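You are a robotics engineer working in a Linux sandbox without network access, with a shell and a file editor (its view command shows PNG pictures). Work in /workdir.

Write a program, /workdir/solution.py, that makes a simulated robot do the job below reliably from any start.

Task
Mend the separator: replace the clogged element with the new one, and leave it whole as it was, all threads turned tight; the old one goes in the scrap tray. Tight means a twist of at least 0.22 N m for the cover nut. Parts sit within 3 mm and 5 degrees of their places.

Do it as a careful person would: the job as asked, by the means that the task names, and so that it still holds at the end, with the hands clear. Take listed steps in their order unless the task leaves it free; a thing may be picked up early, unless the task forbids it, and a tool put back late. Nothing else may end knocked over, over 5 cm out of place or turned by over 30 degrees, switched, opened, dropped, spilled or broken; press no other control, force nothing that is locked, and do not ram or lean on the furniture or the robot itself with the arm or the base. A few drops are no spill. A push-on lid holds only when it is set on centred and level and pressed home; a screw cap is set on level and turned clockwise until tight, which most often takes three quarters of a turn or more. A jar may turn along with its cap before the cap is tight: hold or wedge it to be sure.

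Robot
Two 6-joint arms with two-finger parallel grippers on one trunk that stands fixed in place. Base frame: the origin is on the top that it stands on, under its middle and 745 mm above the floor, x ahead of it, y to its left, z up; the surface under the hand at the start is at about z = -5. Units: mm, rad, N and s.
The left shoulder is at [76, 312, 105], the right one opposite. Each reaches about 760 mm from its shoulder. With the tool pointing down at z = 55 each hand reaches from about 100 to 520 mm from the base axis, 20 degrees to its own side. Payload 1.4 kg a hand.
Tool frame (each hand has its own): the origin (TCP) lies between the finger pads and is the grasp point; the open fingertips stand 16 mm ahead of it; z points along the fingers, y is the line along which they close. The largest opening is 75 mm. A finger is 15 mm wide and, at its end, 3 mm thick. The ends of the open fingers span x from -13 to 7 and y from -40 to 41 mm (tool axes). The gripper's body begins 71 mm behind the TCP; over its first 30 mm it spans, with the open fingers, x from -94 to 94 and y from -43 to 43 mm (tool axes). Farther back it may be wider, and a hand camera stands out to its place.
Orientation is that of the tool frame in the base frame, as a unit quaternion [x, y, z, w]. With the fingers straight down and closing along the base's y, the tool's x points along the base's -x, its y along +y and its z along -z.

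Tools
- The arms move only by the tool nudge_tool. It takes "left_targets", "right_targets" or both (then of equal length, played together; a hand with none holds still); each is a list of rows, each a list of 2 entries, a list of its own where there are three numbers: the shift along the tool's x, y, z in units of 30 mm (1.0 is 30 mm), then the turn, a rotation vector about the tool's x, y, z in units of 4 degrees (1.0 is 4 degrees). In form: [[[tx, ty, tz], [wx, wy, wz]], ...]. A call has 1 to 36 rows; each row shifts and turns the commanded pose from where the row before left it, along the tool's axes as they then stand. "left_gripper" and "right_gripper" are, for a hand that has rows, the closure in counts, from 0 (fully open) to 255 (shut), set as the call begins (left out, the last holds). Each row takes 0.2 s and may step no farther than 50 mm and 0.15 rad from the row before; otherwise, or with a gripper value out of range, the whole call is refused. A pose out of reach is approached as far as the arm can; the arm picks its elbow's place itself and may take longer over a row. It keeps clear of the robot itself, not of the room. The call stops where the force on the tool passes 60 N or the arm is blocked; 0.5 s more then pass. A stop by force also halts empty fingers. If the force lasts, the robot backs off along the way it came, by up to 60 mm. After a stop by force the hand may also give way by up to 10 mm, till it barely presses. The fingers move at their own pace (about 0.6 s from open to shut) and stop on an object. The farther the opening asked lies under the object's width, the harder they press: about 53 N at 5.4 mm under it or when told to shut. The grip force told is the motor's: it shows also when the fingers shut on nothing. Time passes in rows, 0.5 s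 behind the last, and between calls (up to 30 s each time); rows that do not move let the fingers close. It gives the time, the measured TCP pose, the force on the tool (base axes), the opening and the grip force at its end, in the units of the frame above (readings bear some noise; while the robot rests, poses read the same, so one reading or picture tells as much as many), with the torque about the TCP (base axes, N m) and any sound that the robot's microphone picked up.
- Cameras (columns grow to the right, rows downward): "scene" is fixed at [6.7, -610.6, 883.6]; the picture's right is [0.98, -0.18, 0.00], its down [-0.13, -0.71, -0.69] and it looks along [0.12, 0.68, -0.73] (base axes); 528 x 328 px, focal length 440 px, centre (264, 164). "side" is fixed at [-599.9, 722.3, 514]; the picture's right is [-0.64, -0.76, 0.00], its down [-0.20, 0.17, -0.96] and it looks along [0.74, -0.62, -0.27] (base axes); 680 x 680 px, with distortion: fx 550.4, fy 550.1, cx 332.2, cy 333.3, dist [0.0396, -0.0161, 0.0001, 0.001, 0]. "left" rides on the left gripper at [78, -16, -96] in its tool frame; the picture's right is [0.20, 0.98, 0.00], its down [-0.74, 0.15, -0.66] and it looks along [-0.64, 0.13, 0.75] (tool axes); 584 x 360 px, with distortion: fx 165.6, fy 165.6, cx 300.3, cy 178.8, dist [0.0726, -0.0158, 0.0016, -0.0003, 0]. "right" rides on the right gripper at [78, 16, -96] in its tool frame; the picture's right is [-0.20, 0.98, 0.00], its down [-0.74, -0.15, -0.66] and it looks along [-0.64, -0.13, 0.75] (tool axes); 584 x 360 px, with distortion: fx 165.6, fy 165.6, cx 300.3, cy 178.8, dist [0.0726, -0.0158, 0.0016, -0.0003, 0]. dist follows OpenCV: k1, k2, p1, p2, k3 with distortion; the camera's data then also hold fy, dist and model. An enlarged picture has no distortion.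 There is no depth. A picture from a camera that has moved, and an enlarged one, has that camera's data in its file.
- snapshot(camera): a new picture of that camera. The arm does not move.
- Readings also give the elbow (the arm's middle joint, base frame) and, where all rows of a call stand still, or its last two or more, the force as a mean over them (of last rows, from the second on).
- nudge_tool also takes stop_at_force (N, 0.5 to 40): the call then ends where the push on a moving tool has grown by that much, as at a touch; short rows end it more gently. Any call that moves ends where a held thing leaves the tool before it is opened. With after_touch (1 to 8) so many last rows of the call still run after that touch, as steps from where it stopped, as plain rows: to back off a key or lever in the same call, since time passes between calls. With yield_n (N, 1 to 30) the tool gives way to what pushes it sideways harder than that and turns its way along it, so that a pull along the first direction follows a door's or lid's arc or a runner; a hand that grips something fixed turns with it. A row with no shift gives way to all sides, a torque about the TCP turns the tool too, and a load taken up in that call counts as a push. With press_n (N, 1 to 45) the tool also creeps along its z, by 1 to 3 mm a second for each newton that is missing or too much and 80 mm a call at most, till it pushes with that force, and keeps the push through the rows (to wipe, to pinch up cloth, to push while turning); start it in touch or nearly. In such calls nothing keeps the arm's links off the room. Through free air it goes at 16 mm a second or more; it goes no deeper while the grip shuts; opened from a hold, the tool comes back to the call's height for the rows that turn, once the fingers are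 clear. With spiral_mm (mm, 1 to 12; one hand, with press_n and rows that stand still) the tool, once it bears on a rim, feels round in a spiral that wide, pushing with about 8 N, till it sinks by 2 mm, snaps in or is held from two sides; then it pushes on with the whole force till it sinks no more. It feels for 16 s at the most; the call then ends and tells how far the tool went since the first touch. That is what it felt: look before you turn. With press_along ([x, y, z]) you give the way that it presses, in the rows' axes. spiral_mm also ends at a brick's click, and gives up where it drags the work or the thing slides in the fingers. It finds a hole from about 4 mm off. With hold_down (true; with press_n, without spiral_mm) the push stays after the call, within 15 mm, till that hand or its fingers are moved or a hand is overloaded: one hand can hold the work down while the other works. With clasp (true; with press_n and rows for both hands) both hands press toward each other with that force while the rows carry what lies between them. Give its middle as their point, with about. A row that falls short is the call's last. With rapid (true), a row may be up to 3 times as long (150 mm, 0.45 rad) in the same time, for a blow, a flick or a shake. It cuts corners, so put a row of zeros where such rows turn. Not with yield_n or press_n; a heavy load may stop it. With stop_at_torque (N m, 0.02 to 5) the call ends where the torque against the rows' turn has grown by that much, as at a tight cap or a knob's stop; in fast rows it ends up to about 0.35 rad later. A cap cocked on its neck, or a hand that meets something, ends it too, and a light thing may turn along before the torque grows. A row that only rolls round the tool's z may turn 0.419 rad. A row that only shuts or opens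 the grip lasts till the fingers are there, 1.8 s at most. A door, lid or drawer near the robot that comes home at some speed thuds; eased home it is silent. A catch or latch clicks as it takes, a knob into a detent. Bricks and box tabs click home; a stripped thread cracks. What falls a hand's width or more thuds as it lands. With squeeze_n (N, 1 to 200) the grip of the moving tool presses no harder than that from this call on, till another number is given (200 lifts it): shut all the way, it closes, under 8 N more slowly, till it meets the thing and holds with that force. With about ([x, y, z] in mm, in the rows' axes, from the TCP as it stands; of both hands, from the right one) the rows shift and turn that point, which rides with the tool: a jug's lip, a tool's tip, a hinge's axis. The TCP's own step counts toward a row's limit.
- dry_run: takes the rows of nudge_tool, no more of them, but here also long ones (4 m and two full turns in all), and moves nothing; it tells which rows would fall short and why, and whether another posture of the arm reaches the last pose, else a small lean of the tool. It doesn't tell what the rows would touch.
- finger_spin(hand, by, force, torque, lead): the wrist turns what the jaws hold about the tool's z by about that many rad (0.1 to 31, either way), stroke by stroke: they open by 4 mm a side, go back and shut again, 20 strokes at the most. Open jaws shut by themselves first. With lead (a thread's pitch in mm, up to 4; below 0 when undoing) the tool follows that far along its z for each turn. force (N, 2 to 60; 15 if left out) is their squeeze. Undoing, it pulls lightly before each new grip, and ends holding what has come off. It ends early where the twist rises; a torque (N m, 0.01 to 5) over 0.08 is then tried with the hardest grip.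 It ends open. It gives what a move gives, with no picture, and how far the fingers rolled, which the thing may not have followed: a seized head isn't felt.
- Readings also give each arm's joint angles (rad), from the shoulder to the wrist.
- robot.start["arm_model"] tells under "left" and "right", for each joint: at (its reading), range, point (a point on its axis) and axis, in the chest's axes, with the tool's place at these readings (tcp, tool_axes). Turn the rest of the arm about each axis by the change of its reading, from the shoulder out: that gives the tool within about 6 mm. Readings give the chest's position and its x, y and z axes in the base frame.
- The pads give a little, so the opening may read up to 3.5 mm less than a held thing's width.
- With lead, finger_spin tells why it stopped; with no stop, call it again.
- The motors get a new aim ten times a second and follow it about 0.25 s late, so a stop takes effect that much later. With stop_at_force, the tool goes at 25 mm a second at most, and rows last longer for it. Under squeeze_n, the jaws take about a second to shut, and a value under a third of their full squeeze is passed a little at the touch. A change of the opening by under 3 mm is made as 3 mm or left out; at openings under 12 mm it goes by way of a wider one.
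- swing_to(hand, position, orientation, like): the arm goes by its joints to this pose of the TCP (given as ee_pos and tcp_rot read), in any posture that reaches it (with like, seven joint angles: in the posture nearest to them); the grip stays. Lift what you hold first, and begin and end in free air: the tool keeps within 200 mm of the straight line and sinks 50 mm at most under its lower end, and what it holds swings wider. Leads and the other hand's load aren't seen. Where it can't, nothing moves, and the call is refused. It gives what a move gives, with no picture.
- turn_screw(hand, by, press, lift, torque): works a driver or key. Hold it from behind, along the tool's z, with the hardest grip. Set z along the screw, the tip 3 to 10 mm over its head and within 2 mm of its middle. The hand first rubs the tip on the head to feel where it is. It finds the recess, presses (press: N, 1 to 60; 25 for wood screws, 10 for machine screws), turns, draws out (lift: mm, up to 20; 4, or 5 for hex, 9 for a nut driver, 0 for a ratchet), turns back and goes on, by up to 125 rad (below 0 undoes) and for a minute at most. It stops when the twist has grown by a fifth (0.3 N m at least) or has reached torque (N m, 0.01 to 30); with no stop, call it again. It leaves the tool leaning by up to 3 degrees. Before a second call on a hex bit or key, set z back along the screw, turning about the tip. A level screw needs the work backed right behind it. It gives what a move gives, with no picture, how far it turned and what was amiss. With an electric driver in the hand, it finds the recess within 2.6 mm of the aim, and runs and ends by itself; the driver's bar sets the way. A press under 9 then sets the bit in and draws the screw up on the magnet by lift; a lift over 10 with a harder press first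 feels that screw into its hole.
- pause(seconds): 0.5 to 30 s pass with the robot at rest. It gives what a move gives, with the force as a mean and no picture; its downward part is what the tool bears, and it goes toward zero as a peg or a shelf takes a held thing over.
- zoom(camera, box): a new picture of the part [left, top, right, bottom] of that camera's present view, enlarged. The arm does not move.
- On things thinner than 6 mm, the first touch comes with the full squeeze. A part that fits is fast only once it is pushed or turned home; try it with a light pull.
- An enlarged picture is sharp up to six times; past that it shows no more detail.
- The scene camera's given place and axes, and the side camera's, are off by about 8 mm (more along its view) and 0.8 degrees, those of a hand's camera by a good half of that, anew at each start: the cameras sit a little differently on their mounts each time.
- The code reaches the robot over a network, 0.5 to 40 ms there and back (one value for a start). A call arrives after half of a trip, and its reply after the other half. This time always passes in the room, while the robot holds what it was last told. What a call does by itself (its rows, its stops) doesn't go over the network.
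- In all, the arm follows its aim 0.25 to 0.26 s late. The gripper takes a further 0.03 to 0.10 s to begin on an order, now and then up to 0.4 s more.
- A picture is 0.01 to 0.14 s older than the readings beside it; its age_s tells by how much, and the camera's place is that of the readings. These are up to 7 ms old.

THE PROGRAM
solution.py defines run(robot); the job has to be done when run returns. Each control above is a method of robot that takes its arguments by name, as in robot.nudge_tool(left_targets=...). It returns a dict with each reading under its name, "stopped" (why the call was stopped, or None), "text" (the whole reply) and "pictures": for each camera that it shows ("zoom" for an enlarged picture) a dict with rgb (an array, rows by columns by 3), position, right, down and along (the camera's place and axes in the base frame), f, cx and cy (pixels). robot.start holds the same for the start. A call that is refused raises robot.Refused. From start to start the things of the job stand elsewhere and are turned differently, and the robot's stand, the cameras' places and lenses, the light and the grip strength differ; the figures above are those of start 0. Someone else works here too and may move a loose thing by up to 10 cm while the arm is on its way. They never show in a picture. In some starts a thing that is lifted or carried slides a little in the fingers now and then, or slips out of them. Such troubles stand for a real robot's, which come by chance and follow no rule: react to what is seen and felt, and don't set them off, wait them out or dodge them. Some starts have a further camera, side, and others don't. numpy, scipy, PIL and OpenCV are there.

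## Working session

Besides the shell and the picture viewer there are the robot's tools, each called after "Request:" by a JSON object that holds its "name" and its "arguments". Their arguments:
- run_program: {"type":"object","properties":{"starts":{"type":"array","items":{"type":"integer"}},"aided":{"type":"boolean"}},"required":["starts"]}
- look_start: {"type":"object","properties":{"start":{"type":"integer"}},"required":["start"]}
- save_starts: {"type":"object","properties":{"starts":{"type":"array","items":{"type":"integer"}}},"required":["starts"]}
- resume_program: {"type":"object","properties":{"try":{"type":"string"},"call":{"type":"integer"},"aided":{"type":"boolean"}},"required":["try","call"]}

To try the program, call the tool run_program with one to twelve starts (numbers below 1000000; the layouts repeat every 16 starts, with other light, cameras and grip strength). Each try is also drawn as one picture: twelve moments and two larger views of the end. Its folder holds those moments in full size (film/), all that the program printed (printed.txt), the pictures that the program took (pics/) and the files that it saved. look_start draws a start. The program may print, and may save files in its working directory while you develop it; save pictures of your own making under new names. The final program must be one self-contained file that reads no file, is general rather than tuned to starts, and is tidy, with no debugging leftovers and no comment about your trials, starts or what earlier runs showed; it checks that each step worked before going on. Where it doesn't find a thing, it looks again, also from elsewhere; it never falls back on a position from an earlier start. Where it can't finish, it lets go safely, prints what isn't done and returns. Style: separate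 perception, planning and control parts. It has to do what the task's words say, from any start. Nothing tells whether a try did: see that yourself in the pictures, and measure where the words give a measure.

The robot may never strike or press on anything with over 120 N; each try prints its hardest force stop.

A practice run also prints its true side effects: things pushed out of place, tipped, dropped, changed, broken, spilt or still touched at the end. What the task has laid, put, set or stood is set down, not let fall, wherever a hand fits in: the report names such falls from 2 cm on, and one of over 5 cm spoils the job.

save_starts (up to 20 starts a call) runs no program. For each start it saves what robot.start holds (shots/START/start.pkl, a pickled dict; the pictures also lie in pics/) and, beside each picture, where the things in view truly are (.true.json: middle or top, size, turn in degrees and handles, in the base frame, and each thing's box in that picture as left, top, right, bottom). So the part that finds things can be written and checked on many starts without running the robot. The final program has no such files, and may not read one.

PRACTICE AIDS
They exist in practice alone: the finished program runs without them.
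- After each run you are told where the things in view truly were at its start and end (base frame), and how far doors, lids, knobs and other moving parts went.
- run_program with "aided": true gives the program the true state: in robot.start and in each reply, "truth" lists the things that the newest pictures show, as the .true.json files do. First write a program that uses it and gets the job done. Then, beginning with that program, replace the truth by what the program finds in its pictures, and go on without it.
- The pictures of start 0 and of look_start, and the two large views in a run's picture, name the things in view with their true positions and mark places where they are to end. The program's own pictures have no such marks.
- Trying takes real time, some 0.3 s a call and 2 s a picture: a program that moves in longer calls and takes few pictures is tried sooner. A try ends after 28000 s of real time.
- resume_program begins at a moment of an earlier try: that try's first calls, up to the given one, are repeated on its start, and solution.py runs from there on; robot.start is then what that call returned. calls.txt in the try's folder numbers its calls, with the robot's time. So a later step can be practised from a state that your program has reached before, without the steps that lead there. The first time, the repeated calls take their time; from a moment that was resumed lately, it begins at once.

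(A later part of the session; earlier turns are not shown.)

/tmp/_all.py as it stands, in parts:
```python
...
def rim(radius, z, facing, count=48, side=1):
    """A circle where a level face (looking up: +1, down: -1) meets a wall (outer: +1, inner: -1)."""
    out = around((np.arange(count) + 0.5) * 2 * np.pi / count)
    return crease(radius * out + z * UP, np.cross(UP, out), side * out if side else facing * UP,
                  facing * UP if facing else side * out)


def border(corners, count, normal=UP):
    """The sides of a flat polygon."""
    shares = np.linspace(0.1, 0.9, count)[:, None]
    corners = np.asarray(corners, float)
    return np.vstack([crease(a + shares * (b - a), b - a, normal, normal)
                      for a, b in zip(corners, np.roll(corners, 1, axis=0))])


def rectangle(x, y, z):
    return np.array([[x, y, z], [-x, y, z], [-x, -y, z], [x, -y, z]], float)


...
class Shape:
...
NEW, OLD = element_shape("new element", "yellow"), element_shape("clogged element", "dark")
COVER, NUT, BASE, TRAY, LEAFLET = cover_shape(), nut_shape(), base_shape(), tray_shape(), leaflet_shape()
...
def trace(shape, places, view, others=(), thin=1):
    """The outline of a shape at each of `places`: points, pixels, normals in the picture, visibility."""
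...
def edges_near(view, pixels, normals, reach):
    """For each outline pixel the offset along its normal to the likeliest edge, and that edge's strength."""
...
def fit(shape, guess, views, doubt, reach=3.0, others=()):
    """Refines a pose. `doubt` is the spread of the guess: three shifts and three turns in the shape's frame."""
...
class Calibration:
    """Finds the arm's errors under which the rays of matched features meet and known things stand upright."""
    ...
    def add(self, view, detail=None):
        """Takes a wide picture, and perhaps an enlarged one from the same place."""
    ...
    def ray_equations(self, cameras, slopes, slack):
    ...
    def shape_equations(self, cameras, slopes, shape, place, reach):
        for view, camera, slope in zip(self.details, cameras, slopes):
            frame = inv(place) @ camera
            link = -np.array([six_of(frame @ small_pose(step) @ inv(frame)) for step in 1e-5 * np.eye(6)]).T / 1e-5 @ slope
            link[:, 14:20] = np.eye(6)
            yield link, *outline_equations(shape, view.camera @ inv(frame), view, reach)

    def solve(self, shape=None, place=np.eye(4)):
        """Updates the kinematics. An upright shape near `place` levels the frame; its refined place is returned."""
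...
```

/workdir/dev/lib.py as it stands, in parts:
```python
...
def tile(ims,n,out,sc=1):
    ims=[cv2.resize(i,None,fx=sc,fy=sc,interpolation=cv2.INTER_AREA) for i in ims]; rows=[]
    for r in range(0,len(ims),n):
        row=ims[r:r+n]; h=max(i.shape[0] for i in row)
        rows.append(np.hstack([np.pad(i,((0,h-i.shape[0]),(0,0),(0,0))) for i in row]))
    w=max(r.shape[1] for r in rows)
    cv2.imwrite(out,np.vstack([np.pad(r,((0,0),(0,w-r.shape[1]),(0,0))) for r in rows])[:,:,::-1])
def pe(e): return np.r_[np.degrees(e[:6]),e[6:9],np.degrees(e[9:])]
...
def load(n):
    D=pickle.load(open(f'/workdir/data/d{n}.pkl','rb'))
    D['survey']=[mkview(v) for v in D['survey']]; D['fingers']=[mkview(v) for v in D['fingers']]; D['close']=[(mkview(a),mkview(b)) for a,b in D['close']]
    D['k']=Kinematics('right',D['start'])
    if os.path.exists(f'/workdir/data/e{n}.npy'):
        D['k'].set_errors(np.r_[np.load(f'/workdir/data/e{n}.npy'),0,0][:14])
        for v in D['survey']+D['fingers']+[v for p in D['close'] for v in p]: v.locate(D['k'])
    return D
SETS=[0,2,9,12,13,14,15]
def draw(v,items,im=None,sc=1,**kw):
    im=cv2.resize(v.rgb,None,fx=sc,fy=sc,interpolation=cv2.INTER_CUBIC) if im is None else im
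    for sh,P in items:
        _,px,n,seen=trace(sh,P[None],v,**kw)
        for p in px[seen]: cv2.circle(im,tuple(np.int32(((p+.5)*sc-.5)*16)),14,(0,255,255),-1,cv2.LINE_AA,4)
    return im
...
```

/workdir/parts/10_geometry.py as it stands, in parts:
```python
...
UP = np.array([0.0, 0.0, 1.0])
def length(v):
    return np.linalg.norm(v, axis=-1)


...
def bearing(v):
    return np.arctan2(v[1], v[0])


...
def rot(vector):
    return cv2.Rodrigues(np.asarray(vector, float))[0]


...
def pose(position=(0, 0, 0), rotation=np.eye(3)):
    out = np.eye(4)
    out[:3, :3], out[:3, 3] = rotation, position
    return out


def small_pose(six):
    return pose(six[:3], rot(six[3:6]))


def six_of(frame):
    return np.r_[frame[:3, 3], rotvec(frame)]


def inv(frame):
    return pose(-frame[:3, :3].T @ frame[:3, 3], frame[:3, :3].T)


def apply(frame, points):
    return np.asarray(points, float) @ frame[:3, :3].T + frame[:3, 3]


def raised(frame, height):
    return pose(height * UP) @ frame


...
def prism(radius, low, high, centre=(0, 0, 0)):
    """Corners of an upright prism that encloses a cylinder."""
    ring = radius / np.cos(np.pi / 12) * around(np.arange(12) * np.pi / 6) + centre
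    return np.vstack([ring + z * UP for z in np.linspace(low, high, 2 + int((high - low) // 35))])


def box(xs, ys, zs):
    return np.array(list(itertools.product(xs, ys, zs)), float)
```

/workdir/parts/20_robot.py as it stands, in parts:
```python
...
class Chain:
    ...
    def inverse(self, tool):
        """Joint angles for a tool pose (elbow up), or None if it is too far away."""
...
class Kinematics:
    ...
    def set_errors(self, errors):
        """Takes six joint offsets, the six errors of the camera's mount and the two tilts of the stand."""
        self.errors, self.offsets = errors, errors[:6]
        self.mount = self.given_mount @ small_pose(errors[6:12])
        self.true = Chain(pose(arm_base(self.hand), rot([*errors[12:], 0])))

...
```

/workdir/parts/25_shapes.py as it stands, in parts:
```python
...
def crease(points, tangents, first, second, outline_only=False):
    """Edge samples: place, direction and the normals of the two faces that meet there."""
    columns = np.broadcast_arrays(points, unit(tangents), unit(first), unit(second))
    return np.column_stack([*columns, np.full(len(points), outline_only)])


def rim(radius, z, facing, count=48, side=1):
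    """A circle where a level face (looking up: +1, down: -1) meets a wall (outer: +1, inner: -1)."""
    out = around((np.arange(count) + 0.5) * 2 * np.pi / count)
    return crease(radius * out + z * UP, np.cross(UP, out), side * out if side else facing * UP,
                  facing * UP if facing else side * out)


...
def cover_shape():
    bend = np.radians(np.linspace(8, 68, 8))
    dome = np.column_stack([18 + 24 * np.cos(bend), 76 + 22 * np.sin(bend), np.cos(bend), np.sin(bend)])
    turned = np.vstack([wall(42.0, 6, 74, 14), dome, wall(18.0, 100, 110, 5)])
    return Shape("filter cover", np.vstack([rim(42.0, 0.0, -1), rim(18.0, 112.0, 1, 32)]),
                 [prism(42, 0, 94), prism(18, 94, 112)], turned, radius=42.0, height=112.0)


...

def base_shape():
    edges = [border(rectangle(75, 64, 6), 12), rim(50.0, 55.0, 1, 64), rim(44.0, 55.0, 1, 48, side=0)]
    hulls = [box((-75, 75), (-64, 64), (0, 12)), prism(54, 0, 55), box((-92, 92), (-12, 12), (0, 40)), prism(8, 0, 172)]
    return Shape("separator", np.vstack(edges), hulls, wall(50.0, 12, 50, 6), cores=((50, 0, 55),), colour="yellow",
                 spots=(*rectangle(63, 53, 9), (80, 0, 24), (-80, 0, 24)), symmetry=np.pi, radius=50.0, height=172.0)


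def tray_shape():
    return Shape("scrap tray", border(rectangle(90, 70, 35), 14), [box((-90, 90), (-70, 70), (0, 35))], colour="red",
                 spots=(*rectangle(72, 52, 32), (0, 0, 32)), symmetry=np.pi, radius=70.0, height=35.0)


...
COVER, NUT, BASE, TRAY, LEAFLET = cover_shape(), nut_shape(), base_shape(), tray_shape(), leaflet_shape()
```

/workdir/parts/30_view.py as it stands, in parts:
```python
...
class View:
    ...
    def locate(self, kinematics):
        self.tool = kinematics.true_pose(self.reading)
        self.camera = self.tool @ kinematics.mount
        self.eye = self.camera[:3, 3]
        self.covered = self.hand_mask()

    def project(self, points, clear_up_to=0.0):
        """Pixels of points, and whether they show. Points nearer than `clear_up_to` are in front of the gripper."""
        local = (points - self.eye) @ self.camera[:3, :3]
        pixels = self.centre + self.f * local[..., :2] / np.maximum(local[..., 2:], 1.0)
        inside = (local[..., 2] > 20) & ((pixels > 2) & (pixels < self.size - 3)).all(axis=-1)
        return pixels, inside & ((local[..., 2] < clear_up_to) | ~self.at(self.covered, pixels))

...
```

View /workdir/v/a.png

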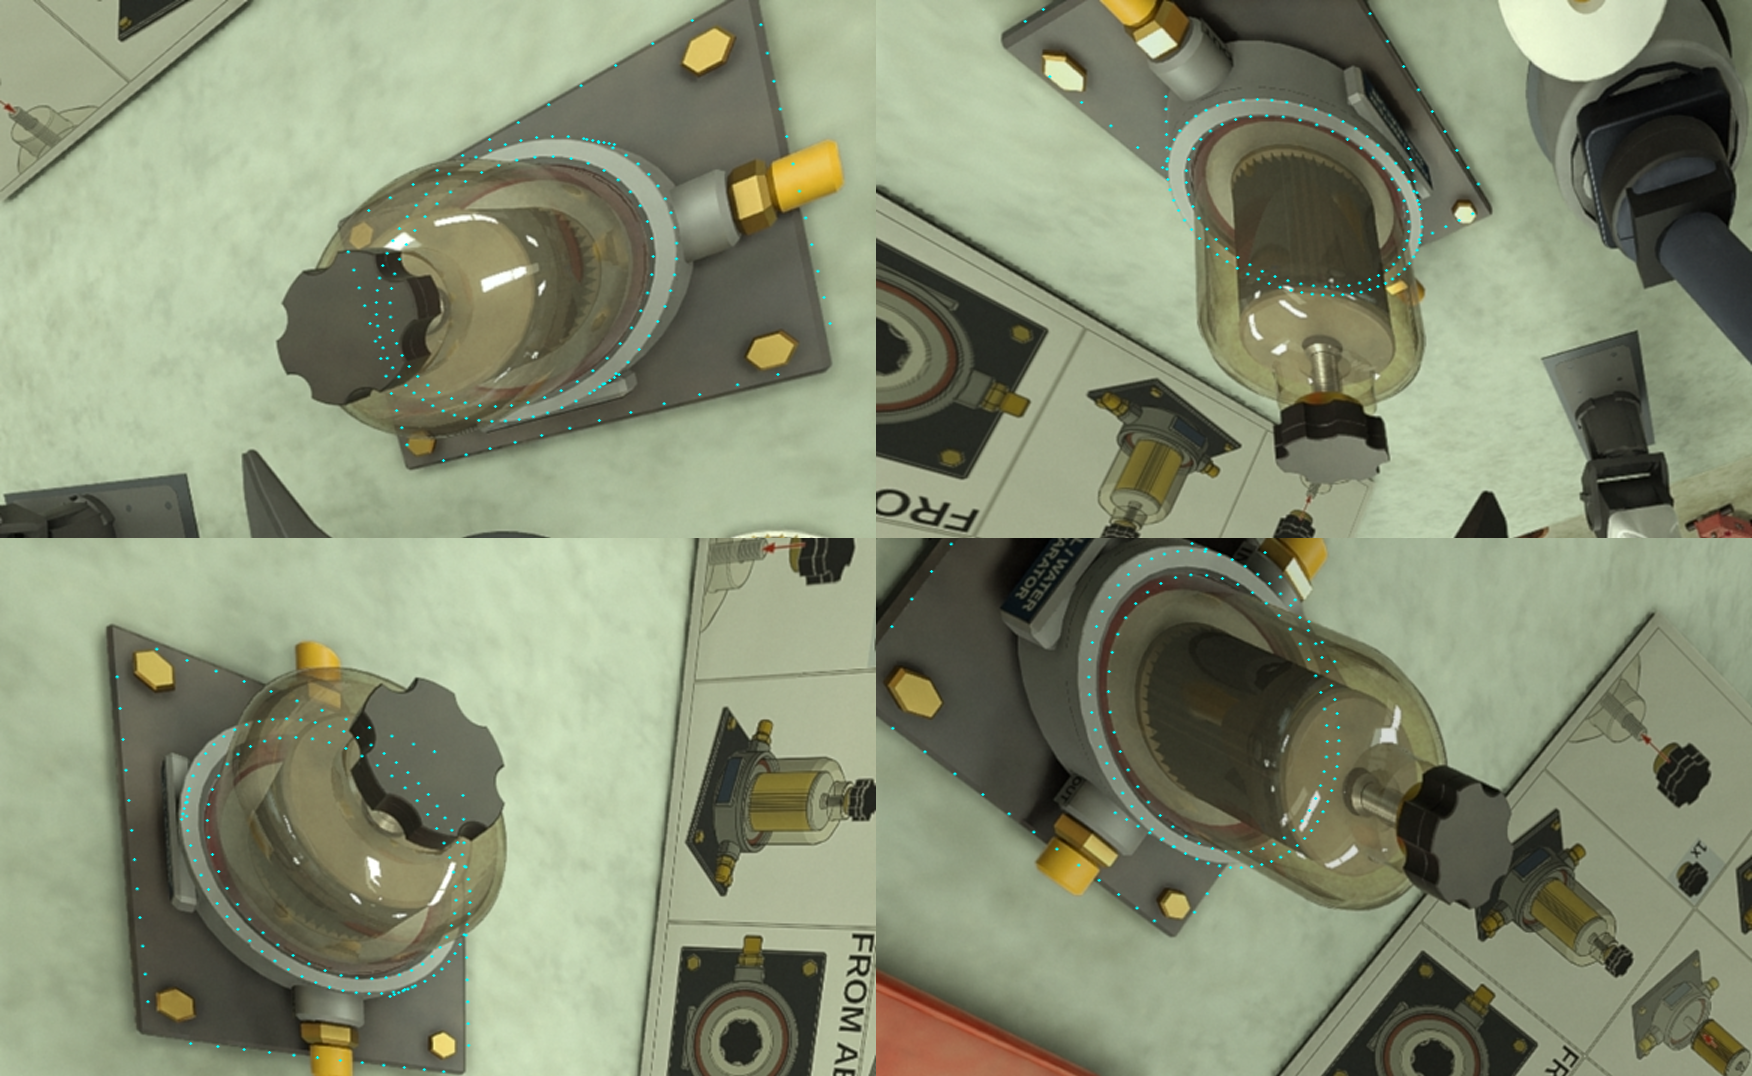

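```bash
cd /workdir && cat > dev/dims.py <<'E'
from lib import *
def fitdims(make,d,groups,reaches,doubt,prior=5.0):
    """groups: list of [place, views, others]; shared dims d"""
    d=np.array(d,float); d0=d.copy(); m=len(d)
    for reach in reaches:
        sh=make(d); shs=[make(d+1e-3*e) for e in np.eye(m)]
        N=np.eye(m+6*len(groups))*0; p=np.zeros(len(N)); N[:m,:m]=np.eye(m)/np.square(prior); p[:m]=(d0-d)/np.square(prior); E=[]
        for g,(P,V,oth) in enumerate(groups):
            idx=np.r_[np.arange(m),m+6*g+np.arange(6)]; N[idx[m:],idx[m:]]+=np.power(doubt,-2.)
            for v in V:
                pts,px,nr,seen=(a[0] for a in trace(sh,P[None],v,oth))
                if seen.sum()<6: continue
                sc=v.f/np.median((pts-v.eye)@v.camera[:3,2]); off,st=edges_near(v,px[seen],nr[seen],max(reach*sc,2))
                loc=apply(inv(P),pts)
                J=[(trace(s,P[None],v)[1][0]-px)/1e-3 for s in shs]+[(v.project(apply(P@small_pose(e),loc))[0]-px)/1e-4 for e in 1e-4*np.eye(6)]
                J=(np.array(J)*nr).sum(2)[:,seen]; no=np.hypot(.7,.25*reach*sc); w=st*no**2/(no**2+.5*off**2)**2
                N[np.ix_(idx,idx)]+=(J*w)@J.T; p[idx]+=J@(w*off); E+=list(np.abs(off[st>.3])/sc)
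        x=np.linalg.solve(N,p); d+=x[:m]
        for g,G in enumerate(groups): G[0]=G[0]@small_pose(x[m+6*g:m+6*g+6])
        print(reach,d,np.median(E).round(2),flush=True)
    return d
def moved(e,s): e=e.copy(); e[:,:3]+=s; return e
E
cat > dev/t13.py <<'E'
from dims import *
def make(d):
    a,b,zp,bx,by,bz,br,ro,ri,nz=d; zr=51
    e=[border(rectangle(a,b,zp),12),rim(ro,zr,1,64,side=0),rim(ri,zr,1,48,side=0)]+[moved(rim(br,0,1,18,side=0),c) for c in rectangle(bx,by,bz)]
    return Shape('b',np.vstack(e),[],cores=((50,0,zr),(43,43,140),(20,140,180)))
G=[];DD={}
for n in SETS:
    D=DD[n]=load(n); R=D['R']=pickle.load(open(f'/workdir/data/p{n}.pkl','rb')); G.append([raised(R['B2'],4),[z for _,z in D['close']][:8],()])
d=fitdims(make,[75,65,5,63,53,11,6.3,50,44.5,0],G,[5,5,4,4,3,3,2,2,2,1.5,1.5,1.5,1,1,1],[10,10,10,.1,.1,.1])
for n,g in zip(SETS,G):
    D=DD[n];R=D['R'];B=g[0]; Z=[z for _,z in D['close']]
    N=R['N'].copy(); N[:3,:3]=B[:3,:3]@R['B'][:3,:3].T@N[:3,:3]; N=fit(NUT,N,Z[:11],[5,5,5,1e-3,1e-3,.2])
    E=R['E'].copy(); E[:3,:3]=B[:3,:3]; E=fit(NEW,E,Z[11:],[5,5,5,1e-4,1e-4,1e-3]); t=D['truth']
    print(n,np.degrees(B[:2,2]),(inv(B)@N)[:3,3],t['cover nut']['foot_top_z'][0]-t['new element']['foot_top_z'][0],(inv(B)@E)[2,3].round(1))
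    R.update(B3=B,N3=N,E3=E); pickle.dump(R,open(f'/workdir/data/p{n}.pkl','wb'))
    if n==13: tile([draw(Z[i],[(make(d),B),(NUT,N)],sc=1.3) for i in (0,2,5,7)],2,'/workdir/v/a.png')
E
cd dev && python t13.py
```

```text
5 [75.56 65.07  5.07 63.06 52.96 11.05  5.99 50.06 44.82  0.  ] 1.24
5 [76.11 65.37  5.14 63.18 52.99 11.42  5.82 50.21 45.05  0.  ] 1.11
4 [76.54 65.8   5.46 63.29 53.1  11.99  5.75 50.37 45.15  0.  ] 0.99
4 [76.69 66.05  5.75 63.18 53.06 12.48  5.7  50.41 45.12  0.  ] 0.94
3 [76.69 66.08  5.9  63.   52.95 12.74  5.68 50.35 45.01  0.  ] 0.79
3 [76.63 66.07  5.98 62.86 52.86 12.95  5.68 50.28 44.92  0.  ] 0.7
2 [76.62 66.04  6.04 62.79 52.8  13.07  5.69 50.24 44.86  0.  ] 0.61
2 [76.6  66.    6.09 62.73 52.74 13.17  5.69 50.18 44.8   0.  ] 0.59
2 [76.56 65.95  6.11 62.69 52.69 13.25  5.69 50.14 44.76  0.  ] 0.58
1.5 [76.53 65.91  6.13 62.66 52.65 13.3   5.7  50.11 44.73  0.  ] 0.55
1.5 [76.5  65.88  6.14 62.64 52.62 13.35  5.7  50.09 44.71  0.  ] 0.54
1.5 [76.47 65.86  6.16 62.62 52.59 13.4   5.7  50.07 44.69  0.  ] 0.54
1 [76.45 65.84  6.18 62.6  52.57 13.44  5.7  50.06 44.68  0.  ] 0.53
1 [76.42 65.82  6.2  62.59 52.55 13.47  5.7  50.04 44.67  0.  ] 0.53
1 [76.4  65.8   6.22 62.58 52.53 13.51  5.7  50.04 44.66  0.  ] 0.53
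0 [ 0.91 -0.32] [  1.21   0.17 158.68] 157.0 1.6
2 [0.53 0.08] [ -0.89  -1.15 157.07] 156.0 1.9
9 [ 0.87 -0.06] [ -0.21  -0.63 158.53] 156.0 1.7
12 [ 1.33 -0.57] [  2.92  -1.29 157.3 ] 158.0 -1.4
13 [ 1.8  -0.65] [  2.5   -0.64 155.19] 157.0 -1.1
14 [1.6  0.98] [ -0.2   -1.31 155.42] 156.0 -5.1
15 [ 2.43 -2.47] [  3.16   7.58 157.31] 155.0 -8.9
```

View /workdir/v/a.png

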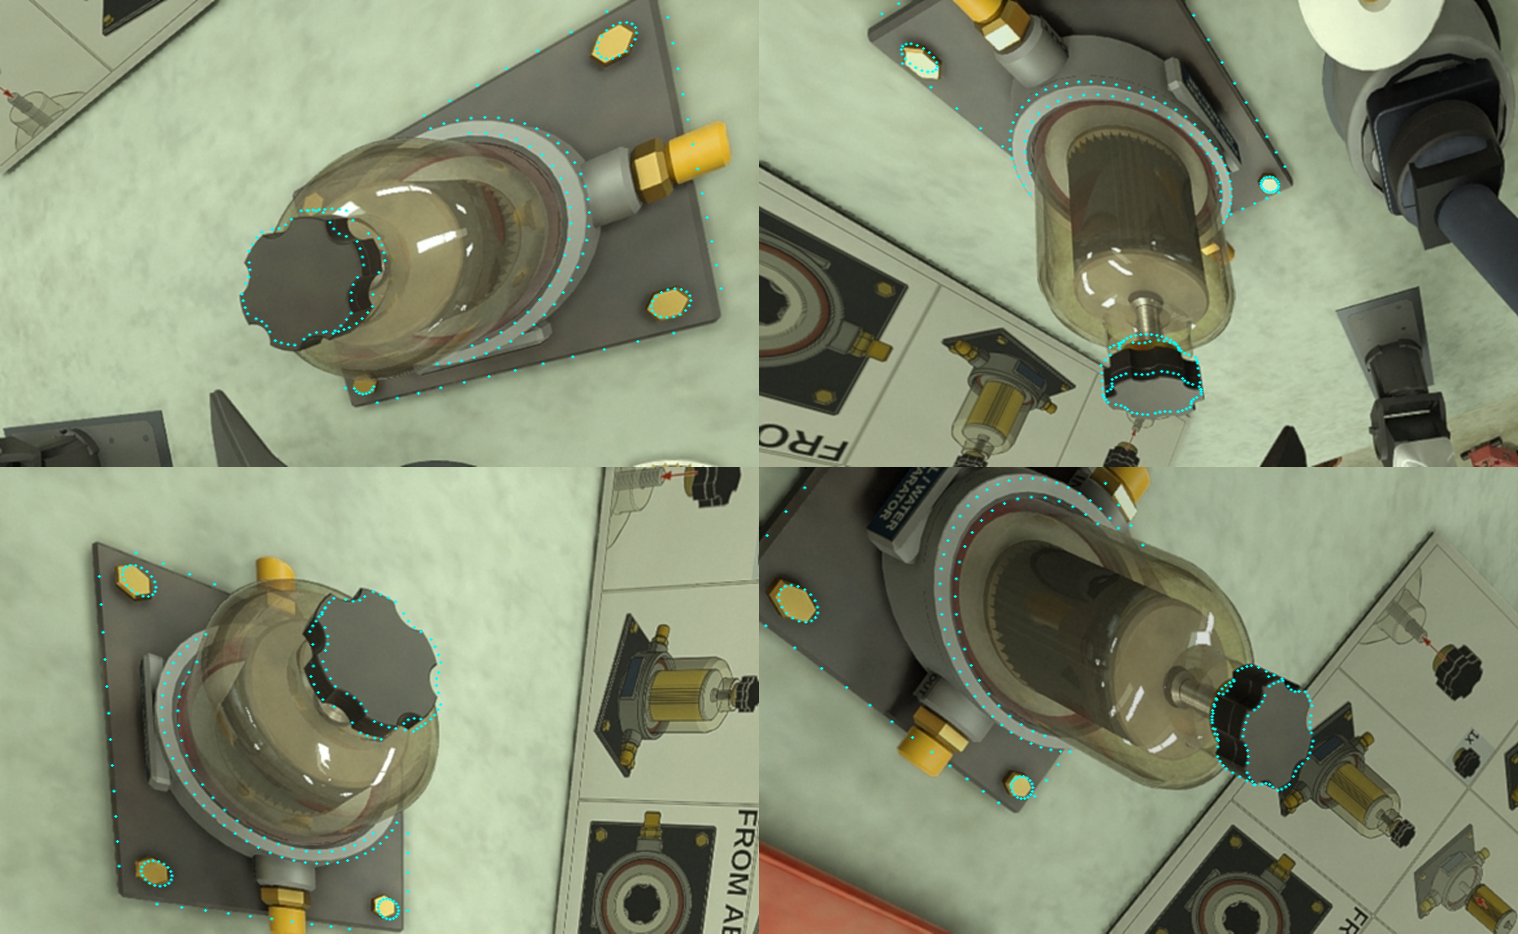

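```bash
cd /workdir && cat > dev/t14.py <<'E'
from dims import *
def make(d):
    a,b,zp,bx,by,bz,br,ro,ri,nz=d; zr=51
    e=[border(rectangle(a,b,zp),12),rim(ro,zr,1,64,side=0),rim(ri,zr,1,48,side=0)]+[moved(rim(br,0,1,18,side=0),c) for c in rectangle(bx,by,bz)]
    return Shape('b',np.vstack(e),[],cores=((50,0,zr),(43,43,140),(20,140,180)))
G=[];DD={}
for n in SETS:
    D=DD[n]=load(n); R=D['R']=pickle.load(open(f'/workdir/data/p{n}.pkl','rb')); G+=[[R['B3'],[z],()] for _,z in D['close'][:8]]
d=fitdims(make,[75.5,65.5,6,62.5,52.5,13,5.7,50,44.5,0],G,[5,4,3,3,3,2,2,2,2,1.5,1.5,1.5,1,1,1,1,1],[2,2,2,.02,.02,.02],prior=np.array([5,5,5,5,5,5,5,.01,5,5]))
for i,n in enumerate(SETS):
    print(n)
    for g in G[8*i:8*i+8]:
        s=six_of(inv(DD[n]['R']['B3'])@g[0]); 
        if n in (13,15): print('  ',s[:3],np.degrees(s[3:]))
tile([draw(G[32+i][1][0],[(make(d),G[32+i][0])],sc=1.3) for i in (0,2,5,7)],2,'/workdir/v/a.png')
E
cd dev && python t14.py; cat t6.py
```

```text
5 [75.6  65.52  6.24 62.51 52.48 13.5   5.65 50.   44.62  0.  ] 0.65
4 [75.63 65.55  6.41 62.47 52.44 13.67  5.65 50.   44.64  0.  ] 0.37
3 [75.6  65.58  6.58 62.43 52.4  13.78  5.63 50.   44.65  0.  ] 0.3
3 [75.58 65.6   6.68 62.39 52.39 13.87  5.61 50.   44.65  0.  ] 0.27
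3 [75.58 65.6   6.75 62.37 52.38 13.95  5.59 50.   44.65  0.  ] 0.24
2 [75.58 65.6   6.82 62.35 52.37 14.    5.56 50.   44.65  0.  ] 0.22
2 [75.58 65.59  6.86 62.34 52.36 14.04  5.54 50.   44.65  0.  ] 0.2
2 [75.58 65.59  6.86 62.32 52.34 14.07  5.52 50.   44.65  0.  ] 0.19
2 [75.57 65.59  6.83 62.31 52.33 14.08  5.51 50.   44.65  0.  ] 0.19
1.5 [75.57 65.58  6.83 62.3  52.33 14.07  5.5  50.   44.65  0.  ] 0.18
1.5 [75.56 65.58  6.8  62.29 52.32 14.07  5.49 50.   44.66  0.  ] 0.18
1.5 [75.55 65.57  6.77 62.28 52.32 14.07  5.48 50.   44.66  0.  ] 0.17
1 [75.54 65.56  6.8  62.27 52.32 14.08  5.47 50.   44.66  0.  ] 0.17
1 [75.54 65.55  6.82 62.27 52.31 14.09  5.46 50.   44.66  0.  ] 0.16
1 [75.53 65.55  6.84 62.26 52.31 14.1   5.46 50.   44.66  0.  ] 0.16
1 [75.52 65.54  6.85 62.25 52.31 14.11  5.45 50.   44.66  0.  ] 0.16
1 [75.51 65.54  6.87 62.25 52.31 14.12  5.45 50.   44.66  0.  ] 0.15
0
2
9
12
13
   [ 0.57  0.34 -0.81] [-0.28  0.61  0.15]
   [-0.29 -0.45 -0.63] [-0.3   0.63 -0.06]
   [ 0.87 -0.67  0.64] [-0.38  0.42  0.34]
   [ 0.93 -1.03 -0.33] [-0.38 -0.14 -0.09]
   [-0.92  0.3  -0.71] [ 0.28  0.74 -0.16]
   [ 0.59  1.74 -2.3 ] [0.02 0.54 0.23]
   [-1.61 -1.29 -1.02] [-0.48  0.8  -0.03]
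   [-1.07  1.37 -1.97] [0.05 0.99 0.33]
14
15
   [-0.19 -0.19 -0.26] [-0.09 -0.45 -0.03]
   [-2.06 -0.73 -2.56] [-0.14  2.32  0.42]
   [-1.5   1.92  1.47] [-0.83 -0.42  0.29]
   [ 2.29 -5.91 -3.46] [-4.99 -0.79 -2.31]
   [-1.34  0.46 -0.9 ] [0.25 1.61 0.49]
   [-1.13 -0.8  -5.99] [-0.92  2.4  -0.2 ]
   [-1.11  2.4   0.23] [ 1.62  1.93 -0.22]
   [-4.88 -0.94 -0.61] [-0.38  3.45 -0.37]
from lib import *
for n in SETS[3:]:
    D=load(n); k=D['k']; k.errors*=0; c=Calibration(k)
    for v in D['survey']: c.add(v)
    r=c.solve(); print(n,np.array(r),pe(k.errors),k.mount[:3,3]); A=[v.camera for v,_ in D['close']]
    for v,z in D['close']: c.add(v)
    r=c.solve(); print(' ',np.array(r),pe(k.errors),k.mount[:3,3],np.array([apart(a,v.camera) for a,(v,_) in zip(A,D['close'])]).mean(0)*[1,57.3])
    np.save(f'data/e{n}.npy',k.errors)
    if n==0: tile([v.rgb for v in D['survey']+D['fingers'][:2]],4,'v/a.png',0.75)
```

View /workdir/v/a.png

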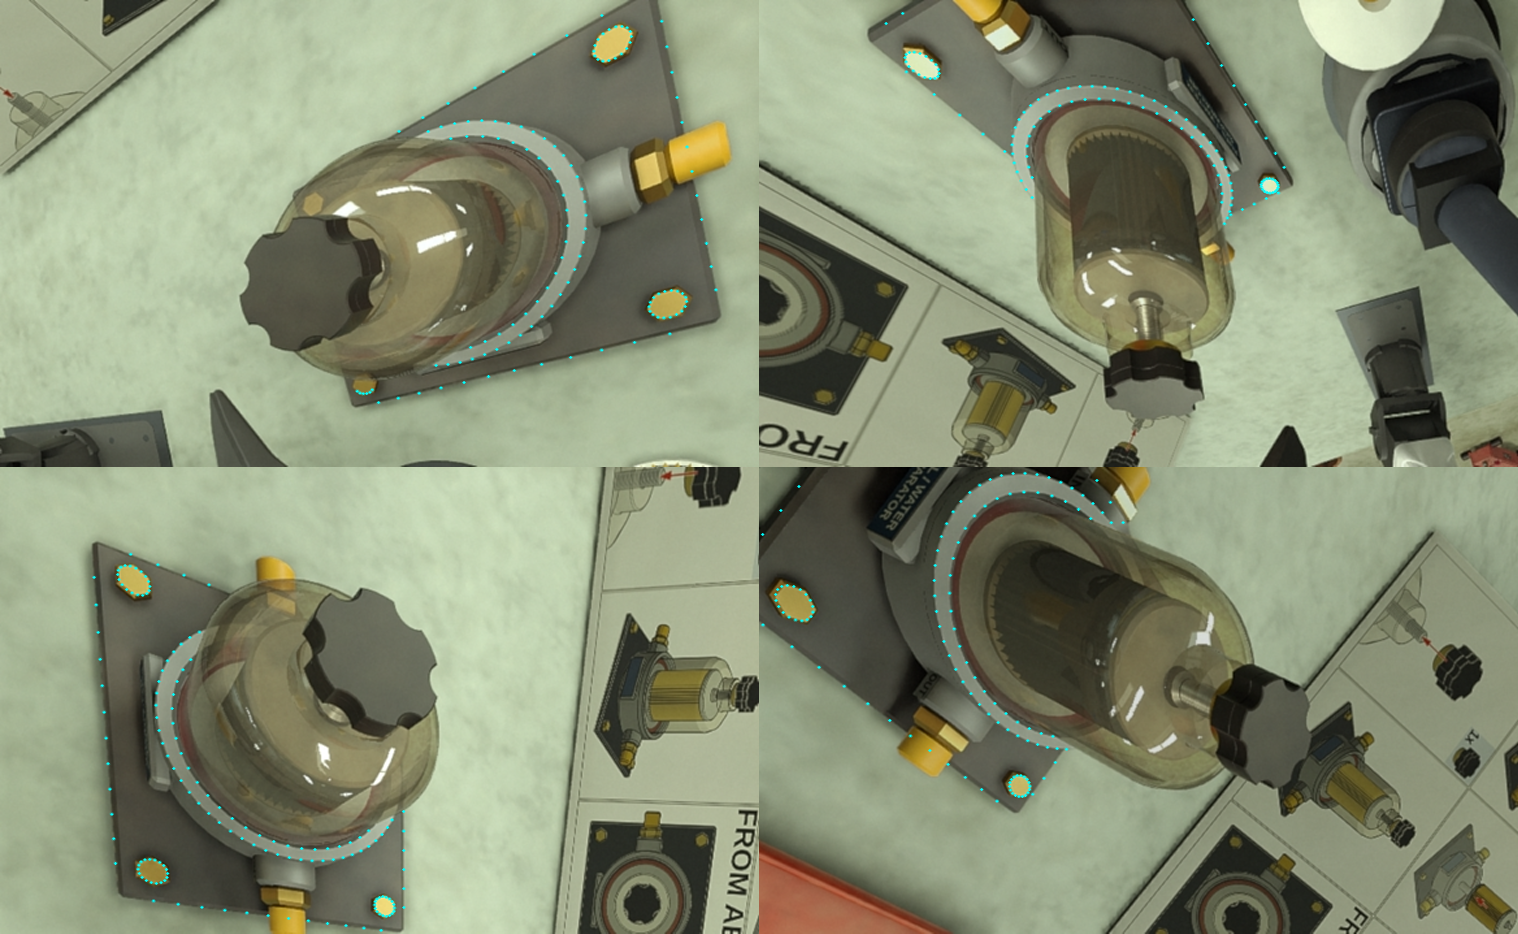

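```bash
cd /workdir && python - <<'E'
s=open('parts/25_shapes.py').read()
a=s.index('def base_shape'); b=s.index('def tray_shape')
s=s[:a]+'''def base_shape():
    bolts = rectangle(62, 52, 13)
    edges = [border(rectangle(75.2, 65.2, 5.7), 12), rim(49.8, 50.0, 1, 64, side=0), rim(44.5, 50.0, 1, 48, side=0)]
    edges += [rim(5.4, 0.0, 1, 18, side=0, centre=bolt) for bolt in bolts]
    hulls = [box((-76, 76), (-66, 66), (0, 13)), prism(54, 0, 50), box((-92, 92), (-12, 12), (0, 40)), prism(8, 0, 172)]
    return Shape("separator", np.vstack(edges), hulls, cores=((50, 0, 50),), colour="yellow",
                 spots=(*bolts, (80, 0, 24), (-80, 0, 24)), symmetry=np.pi, radius=50.0, height=172.0)


'''+s[b:]
s=s.replace("count=48, side=1):","count=48, side=1, centre=(0, 0, 0)):").replace("crease(radius * out + z * UP, np","crease(radius * out + z * UP + centre, np")
open('parts/25_shapes.py','w').write(s)
E
cat > dev/t15.py <<'E'
from lib import *
from dataclasses import replace
ASM=replace(BASE,cores=((50,0,50),(43,43,140),(20,140,180)))
for n in [int(a) for a in sys.argv[1:]]:
    D=load(n); R=pickle.load(open(f'/workdir/data/p{n}.pkl','rb')); k=D['k']; c=Calibration(k)
    for v in D['survey']: c.add(v)
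    for v,z in D['close']: c.add(v,z)
    B=R['B3']; B=pose(B[:3,3]+UP,rot(bearing(B[:3,0])*UP))
    c.SPREAD=np.r_[np.radians([0.01, 3, 3, 3, 3, 3]), 4, 4, 12, np.radians([0.5, 0.5, 0.5, 1.5, 1.5])]
    t=time.time()
    for i in range(3):
        B=c.solve(ASM,B); T=D['truth']['filter cover']
        print(n,pe(k.errors),(length(B[:2,3]-[60,-300])-length(np.array(T['centre'][:2])-[60,-300])).round(1),(B[2,3]-T['foot_top_z'][0]+43).round(1),round(time.time()-t),len(c.pairs),flush=True)
    np.save(f'/workdir/data/f{n}.npy',k.errors); R['B4']=B; pickle.dump(R,open(f'/workdir/data/p{n}.pkl','wb'))
    S=np.array([six_of(inv(B)@fit(ASM,B,[z],[2,2,2,.002,.002,.002],reach=3))[:3] for _,z in D['close'][:8]]); print('   ',length(S))
E
cd dev && export OMP_NUM_THREADS=1 OPENBLAS_NUM_THREADS=1; (python t15.py 0 2 9 > /tmp/o1 &  python t15.py 12 13 14 15 >/tmp/o2; wait; cat /tmp/o1 /tmp/o2)
```

```text
0 [-0.    0.1  -0.39  3.38  1.19 -0.62  7.36 -0.02  5.62  0.17 -0.17 -0.49 -0.65 -0.77] -3.5 -0.8 4 213
0 [-0.    0.1  -0.39  3.38  1.2  -0.62  7.37 -0.02  5.62  0.17 -0.17 -0.49 -0.65 -0.77] -3.5 -0.8 9 213
0 [-0.    0.1  -0.39  3.38  1.2  -0.62  7.37 -0.02  5.62  0.17 -0.17 -0.49 -0.65 -0.77] -3.5 -0.8 13 213
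    [1.2  2.65 0.32 0.75 0.69 1.89 0.57 1.24]
2 [-0.    0.04 -0.8   1.42 -0.72  2.22  0.63 -0.88  1.06 -0.18 -0.05  0.01  0.01 -0.89] -4.3 3.9 4 223
2 [-0.    0.04 -0.8   1.42 -0.72  2.22  0.63 -0.88  1.06 -0.18 -0.05  0.01  0.01 -0.89] -4.3 3.9 9 223
2 [-0.    0.04 -0.8   1.42 -0.72  2.22  0.63 -0.88  1.06 -0.18 -0.05  0.01  0.01 -0.89] -4.3 3.9 13 223
    [0.94 1.29 0.46 1.4  1.06 0.65 1.11 1.6 ]
9 [  0.     0.37  -0.45  -0.58   1.26   3.85   0.26   2.23 -12.18   0.16  -0.47  -0.27  -0.03  -0.98] 0.3 -1.7 5 263
9 [  0.     0.37  -0.45  -0.58   1.26   3.85   0.26   2.23 -12.19   0.16  -0.47  -0.27  -0.03  -0.98] 0.3 -1.7 9 263
9 [  0.     0.37  -0.45  -0.58   1.26   3.85   0.26   2.23 -12.19   0.16  -0.47  -0.27  -0.03  -0.98] 0.3 -1.7 14 263
    [1.36 1.36 1.32 0.95 0.91 1.84 0.86 1.16]
12 [ -0.     0.44  -0.72   2.43   0.58   1.71  -2.24   2.38 -16.4    0.24  -0.7   -0.44  -0.09  -0.94] -2.1 0.6 4 162
12 [ -0.     0.44  -0.72   2.43   0.58   1.71  -2.24   2.38 -16.4    0.24  -0.7   -0.44  -0.09  -0.94] -2.1 0.6 7 162
12 [ -0.     0.44  -0.72   2.43   0.58   1.71  -2.24   2.38 -16.4    0.24  -0.7   -0.44  -0.09  -0.94] -2.1 0.6 11 162
    [1.43 0.31 0.62 0.67 1.7  1.07 1.28 1.03]
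13 [ -0.     0.78  -1.06   1.72  -2.08   0.25   0.87   3.33 -11.99   0.24  -0.13  -0.14  -0.09  -1.44] -1.4 4.1 5 246
13 [ -0.     0.78  -1.06   1.72  -2.08   0.25   0.87   3.33 -11.99   0.24  -0.13  -0.14  -0.09  -1.44] -1.4 4.2 9 246
13 [ -0.     0.78  -1.06   1.72  -2.08   0.25   0.87   3.33 -11.99   0.24  -0.13  -0.14  -0.09  -1.44] -1.4 4.1 14 246
    [1.17 0.76 1.67 1.08 0.45 2.12 2.1  2.15]
14 [ 0.    0.88 -0.22  1.93 -0.67  4.11 -1.51 -2.78 -5.66 -0.14 -0.47 -0.2  -0.19 -1.36] 0.9 -1.9 4 172
14 [ 0.    0.87 -0.22  1.93 -0.67  4.11 -1.51 -2.73 -5.69 -0.14 -0.47 -0.2  -0.23 -1.36] 0.9 -2.2 8 172
14 [ 0.    0.88 -0.22  1.93 -0.67  4.11 -1.51 -2.71 -5.7  -0.14 -0.47 -0.2  -0.22 -1.36] 0.9 -2.2 11 172
    [1.02 1.18 0.88 0.93 2.52 0.8  0.52 1.23]
15 [-0.    0.53 -1.19  0.8  -2.04 -2.41 -0.5  -0.84 -7.28  0.06 -0.07 -0.13  0.07 -1.1 ] 0.3 3.2 5 237
15 [-0.    0.53 -1.2   0.8  -2.04 -2.41 -0.5  -0.86 -7.27  0.06 -0.07 -0.13  0.06 -1.09] 0.3 3.2 9 237
15 [-0.    0.53 -1.2   0.8  -2.04 -2.41 -0.5  -0.86 -7.27  0.06 -0.07 -0.13  0.06 -1.09] 0.3 3.2 13 237
    [1.   1.09 1.31 1.2  0.97 1.49 2.04 1.85]
```

```bash
cd /workdir && cat > dev/t16.py <<'E'
from lib import *
from dataclasses import replace
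ASM=replace(BASE,cores=((50,0,50),(43,43,140),(20,140,180)))
for n in [int(a) for a in sys.argv[1:]]:
    D=load(n); R=pickle.load(open(f'/workdir/data/p{n}.pkl','rb')); k=D['k']; c=Calibration(k); k.set_errors(np.load(f'/workdir/data/f{n}.npy'))
    for v in D['survey']: c.add(v)
    for v,z in D['close']: c.add(v,z)
    for v in c.views+c.details: v.locate(k)
    m=len(c.views); C0=[v.camera for v in c.views]; B=R['B4']; x=np.zeros(20+6*m); sp=np.r_[np.ones(14),[1e-3]*3,[1e-5]*3,np.tile(c.POSE_NOISE*15,m)]
    S=np.zeros((m,6,len(x)))
    for i in range(m): S[i,:,20+6*i:26+6*i]=np.eye(6)
    for slack in (8,6,5,4,3,3,2,2,1.5,1.5,1.5,1.5,1.5,1.5):
        C=[a@small_pose(x[20+6*i:26+6*i]) for i,a in enumerate(C0)]
        N=0;p=0
        for w,eqs in ((0.25,c.ray_equations(C,S,slack)),(1,c.shape_equations(C,S,ASM,B,slack-.5))):
            for l,a,b in eqs: N=N+w*l.T@a@l; p=p+w*l.T@b
        x+=np.linalg.solve(N+np.diag(sp**-2.),p-x/sp**2)
    C=[a@small_pose(x[20+6*i:26+6*i]) for i,a in enumerate(C0)]
    X=x[20:].reshape(-1,6); print(n,X[:,:3].std(0),np.degrees(X[:,3:].std(0)),np.sqrt(np.diag(np.linalg.inv(N+np.diag(sp**-2.)))[20:]).reshape(-1,6)[:,2])
    pickle.dump(dict(C=C,N=N[20:,20:],Q=[k.read.inverse(v.reading) for v in c.views],B=B,truth=D['truth'],mount=k.given_mount,e=k.errors),open(f'/workdir/data/g{n}.pkl','wb'))
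E
cd dev && export OMP_NUM_THREADS=1 OPENBLAS_NUM_THREADS=1; (python t16.py 0 2 9 > /tmp/o1 &  python t16.py 12 13 14 15 >/tmp/o2; wait; cat /tmp/o1 /tmp/o2); cat fitk.py
```

```text
0 [1.15 1.1  0.96] [0.2  0.18 0.18] [2.82 2.57 0.67 0.8  1.59 0.57 0.82 0.65 0.47 0.51 1.19 0.48 1.03 2.42 0.46 0.56 0.37 0.63 0.49 0.65 0.41 0.33 0.5  1.03 1.   0.71 0.71 0.92]
2 [0.68 0.82 0.75] [0.2  0.14 0.13] [1.11 1.32 0.69 0.5  1.33 0.94 0.74 1.31 0.61 0.71 0.45 0.53 0.45 0.63 0.23 0.25 0.28 0.26 0.28 0.32 0.24 0.33 0.4  0.82 0.73 0.95 1.48 2.49]
9 [0.76 1.61 0.96] [0.28 0.2  0.18] [2.89 2.07 0.6  0.64 1.4  0.62 0.8  0.81 0.58 0.55 0.81 0.4  0.94 0.93 0.36 0.56 0.31 0.35 0.28 0.43 0.33 0.28 0.66 0.68 0.7  2.65 0.81 0.71]
12 [0.63 0.77 0.88] [0.13 0.17 0.15] [3.   1.94 0.88 1.06 2.46 1.07 0.75 1.39 0.94 0.51 0.85 0.57 1.18 2.07 0.51 0.38 0.35 0.37 0.52 0.47 0.36 0.32 0.81 1.86 0.87 2.34 0.95 1.69]
13 [0.71 0.78 1.02] [0.17 0.19 0.13] [1.85 1.01 0.52 0.58 1.85 0.71 0.81 0.87 0.65 0.53 0.81 0.39 0.66 0.95 0.38 0.41 0.35 0.3  0.28 0.4  0.29 0.28 0.59 0.6  1.36 0.65 1.44 1.32]
14 [0.76 1.04 1.07] [0.16 0.15 0.12] [3.   2.69 0.99 1.1  1.58 0.91 0.91 1.55 0.93 0.65 1.47 1.26 1.34 1.67 0.54 0.4  0.35 0.55 0.57 0.45 0.4  0.43 0.97 1.6  0.91 2.34 0.84 2.79]
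15 [0.85 0.83 0.84] [0.16 0.18 0.16] [1.44 2.34 0.5  0.54 2.17 0.61 0.86 1.02 0.52 0.59 0.8  0.45 0.69 2.49 0.32 0.44 0.34 0.31 0.29 0.37 0.28 0.39 0.71 0.86 0.62 0.44 0.42 0.33]
import sys,pickle; sys.path.insert(0,'dev')
from ba import *
from scipy.optimize import least_squares
MASS=[(1,1.4,[20,0,132]),(2,1.0,[140,0,315]),(3,0.45,[300,0,262]),(4,0.4,[265,0,245]),(5,0.7,[262,0,175])]
def grav(h,q):
    Fs=link_frames(h,q); t=np.zeros(6)
    for k,m,c in MASS:
        c=apply(Fs[k],c)
        for j in range(k+1): t[j]+=np.cross(c-apply(Fs[j],JOINT_POINTS[j]),[0,0,-9.81*m/1000])@(Fs[j][:3,:3]@JOINT_AXES[j])
    return t
def ex(x): return pose(x[:3],rot(np.radians(x[3:6])))
for d in sys.argv[1:]:
  D=pickle.load(open(d+'/cal.pkl','rb')); L=D['log']; b=pickle.load(open(d+'/ba.pkl','rb'))
  I=[i for i,l in enumerate(L) if l['hand']=='right' and b['cnt'][i]>120]; h='right'
  Q=np.array([inverse(h,read_pose(L[i]['r'],h)) for i in I]); Q=np.array([read_joints(L[i]['r'],h) for i in I])
  Ms=[inv(forward(h,q))@campose(L[i]['p']) for i,q in zip(I,Q)]
  M=pose(np.mean([m[:3,3] for m in Ms],0),Rotation.from_matrix([m[:3,:3] for m in Ms]).mean().as_matrix()); print(M)
  Q=np.array([inverse(h,campose(L[i]['p'])@inv(M)) for i in I])
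  G=np.array([grav(h,q) for q in Q]); DIR=np.array([np.sign(read_joints(L[i]['r'],h)-read_joints(L[i-1]['r'],h)) for i in I])
  for name,use in [('off',[]),('grav',[0]),('grav+sgn',[0,1]),('grav+dir',[0,2]),('grav+gain',[0,3]),('all',[0,1,2,3])]:
    def res(x,raw=False):
        e=[]; k=x[19:].reshape(4,6)*np.isin(range(4),use)[:,None]
        for n,i in enumerate(I):
            q=Q[n]+np.radians(x[7:13]+k[0]*G[n]+k[1]*np.tanh(G[n]/0.05)+k[2]*DIR[n]+k[3]*(Q[n]-Q.mean(0)))
            C=b['C'][i].copy(); C[:3,3]*=1+x[6]/100
            dd=inv(ex(x[:6])@C)@forward(h,q)@ex(np.r_[x[13:16],0,0,0])@M@ex(np.r_[0,0,0,x[16:19]])
            e.append(np.r_[dd[:3,3],np.degrees(rotvec(dd))])
        e=np.array(e)
        if raw: return e
        return np.r_[(e*[2,2,2,10,10,10]).ravel(),x/np.r_[[30]*3,[5]*3,5,[3]*6,[3]*3,[.3]*3,[3]*24]]
    x=least_squares(res,np.zeros(43)).x
    print(name,'rms',res(x,True).std(0),'off',x[7:13],'mount',x[13:19])
    for u in use: print('     ',x[19:].reshape(4,6)[u])
```

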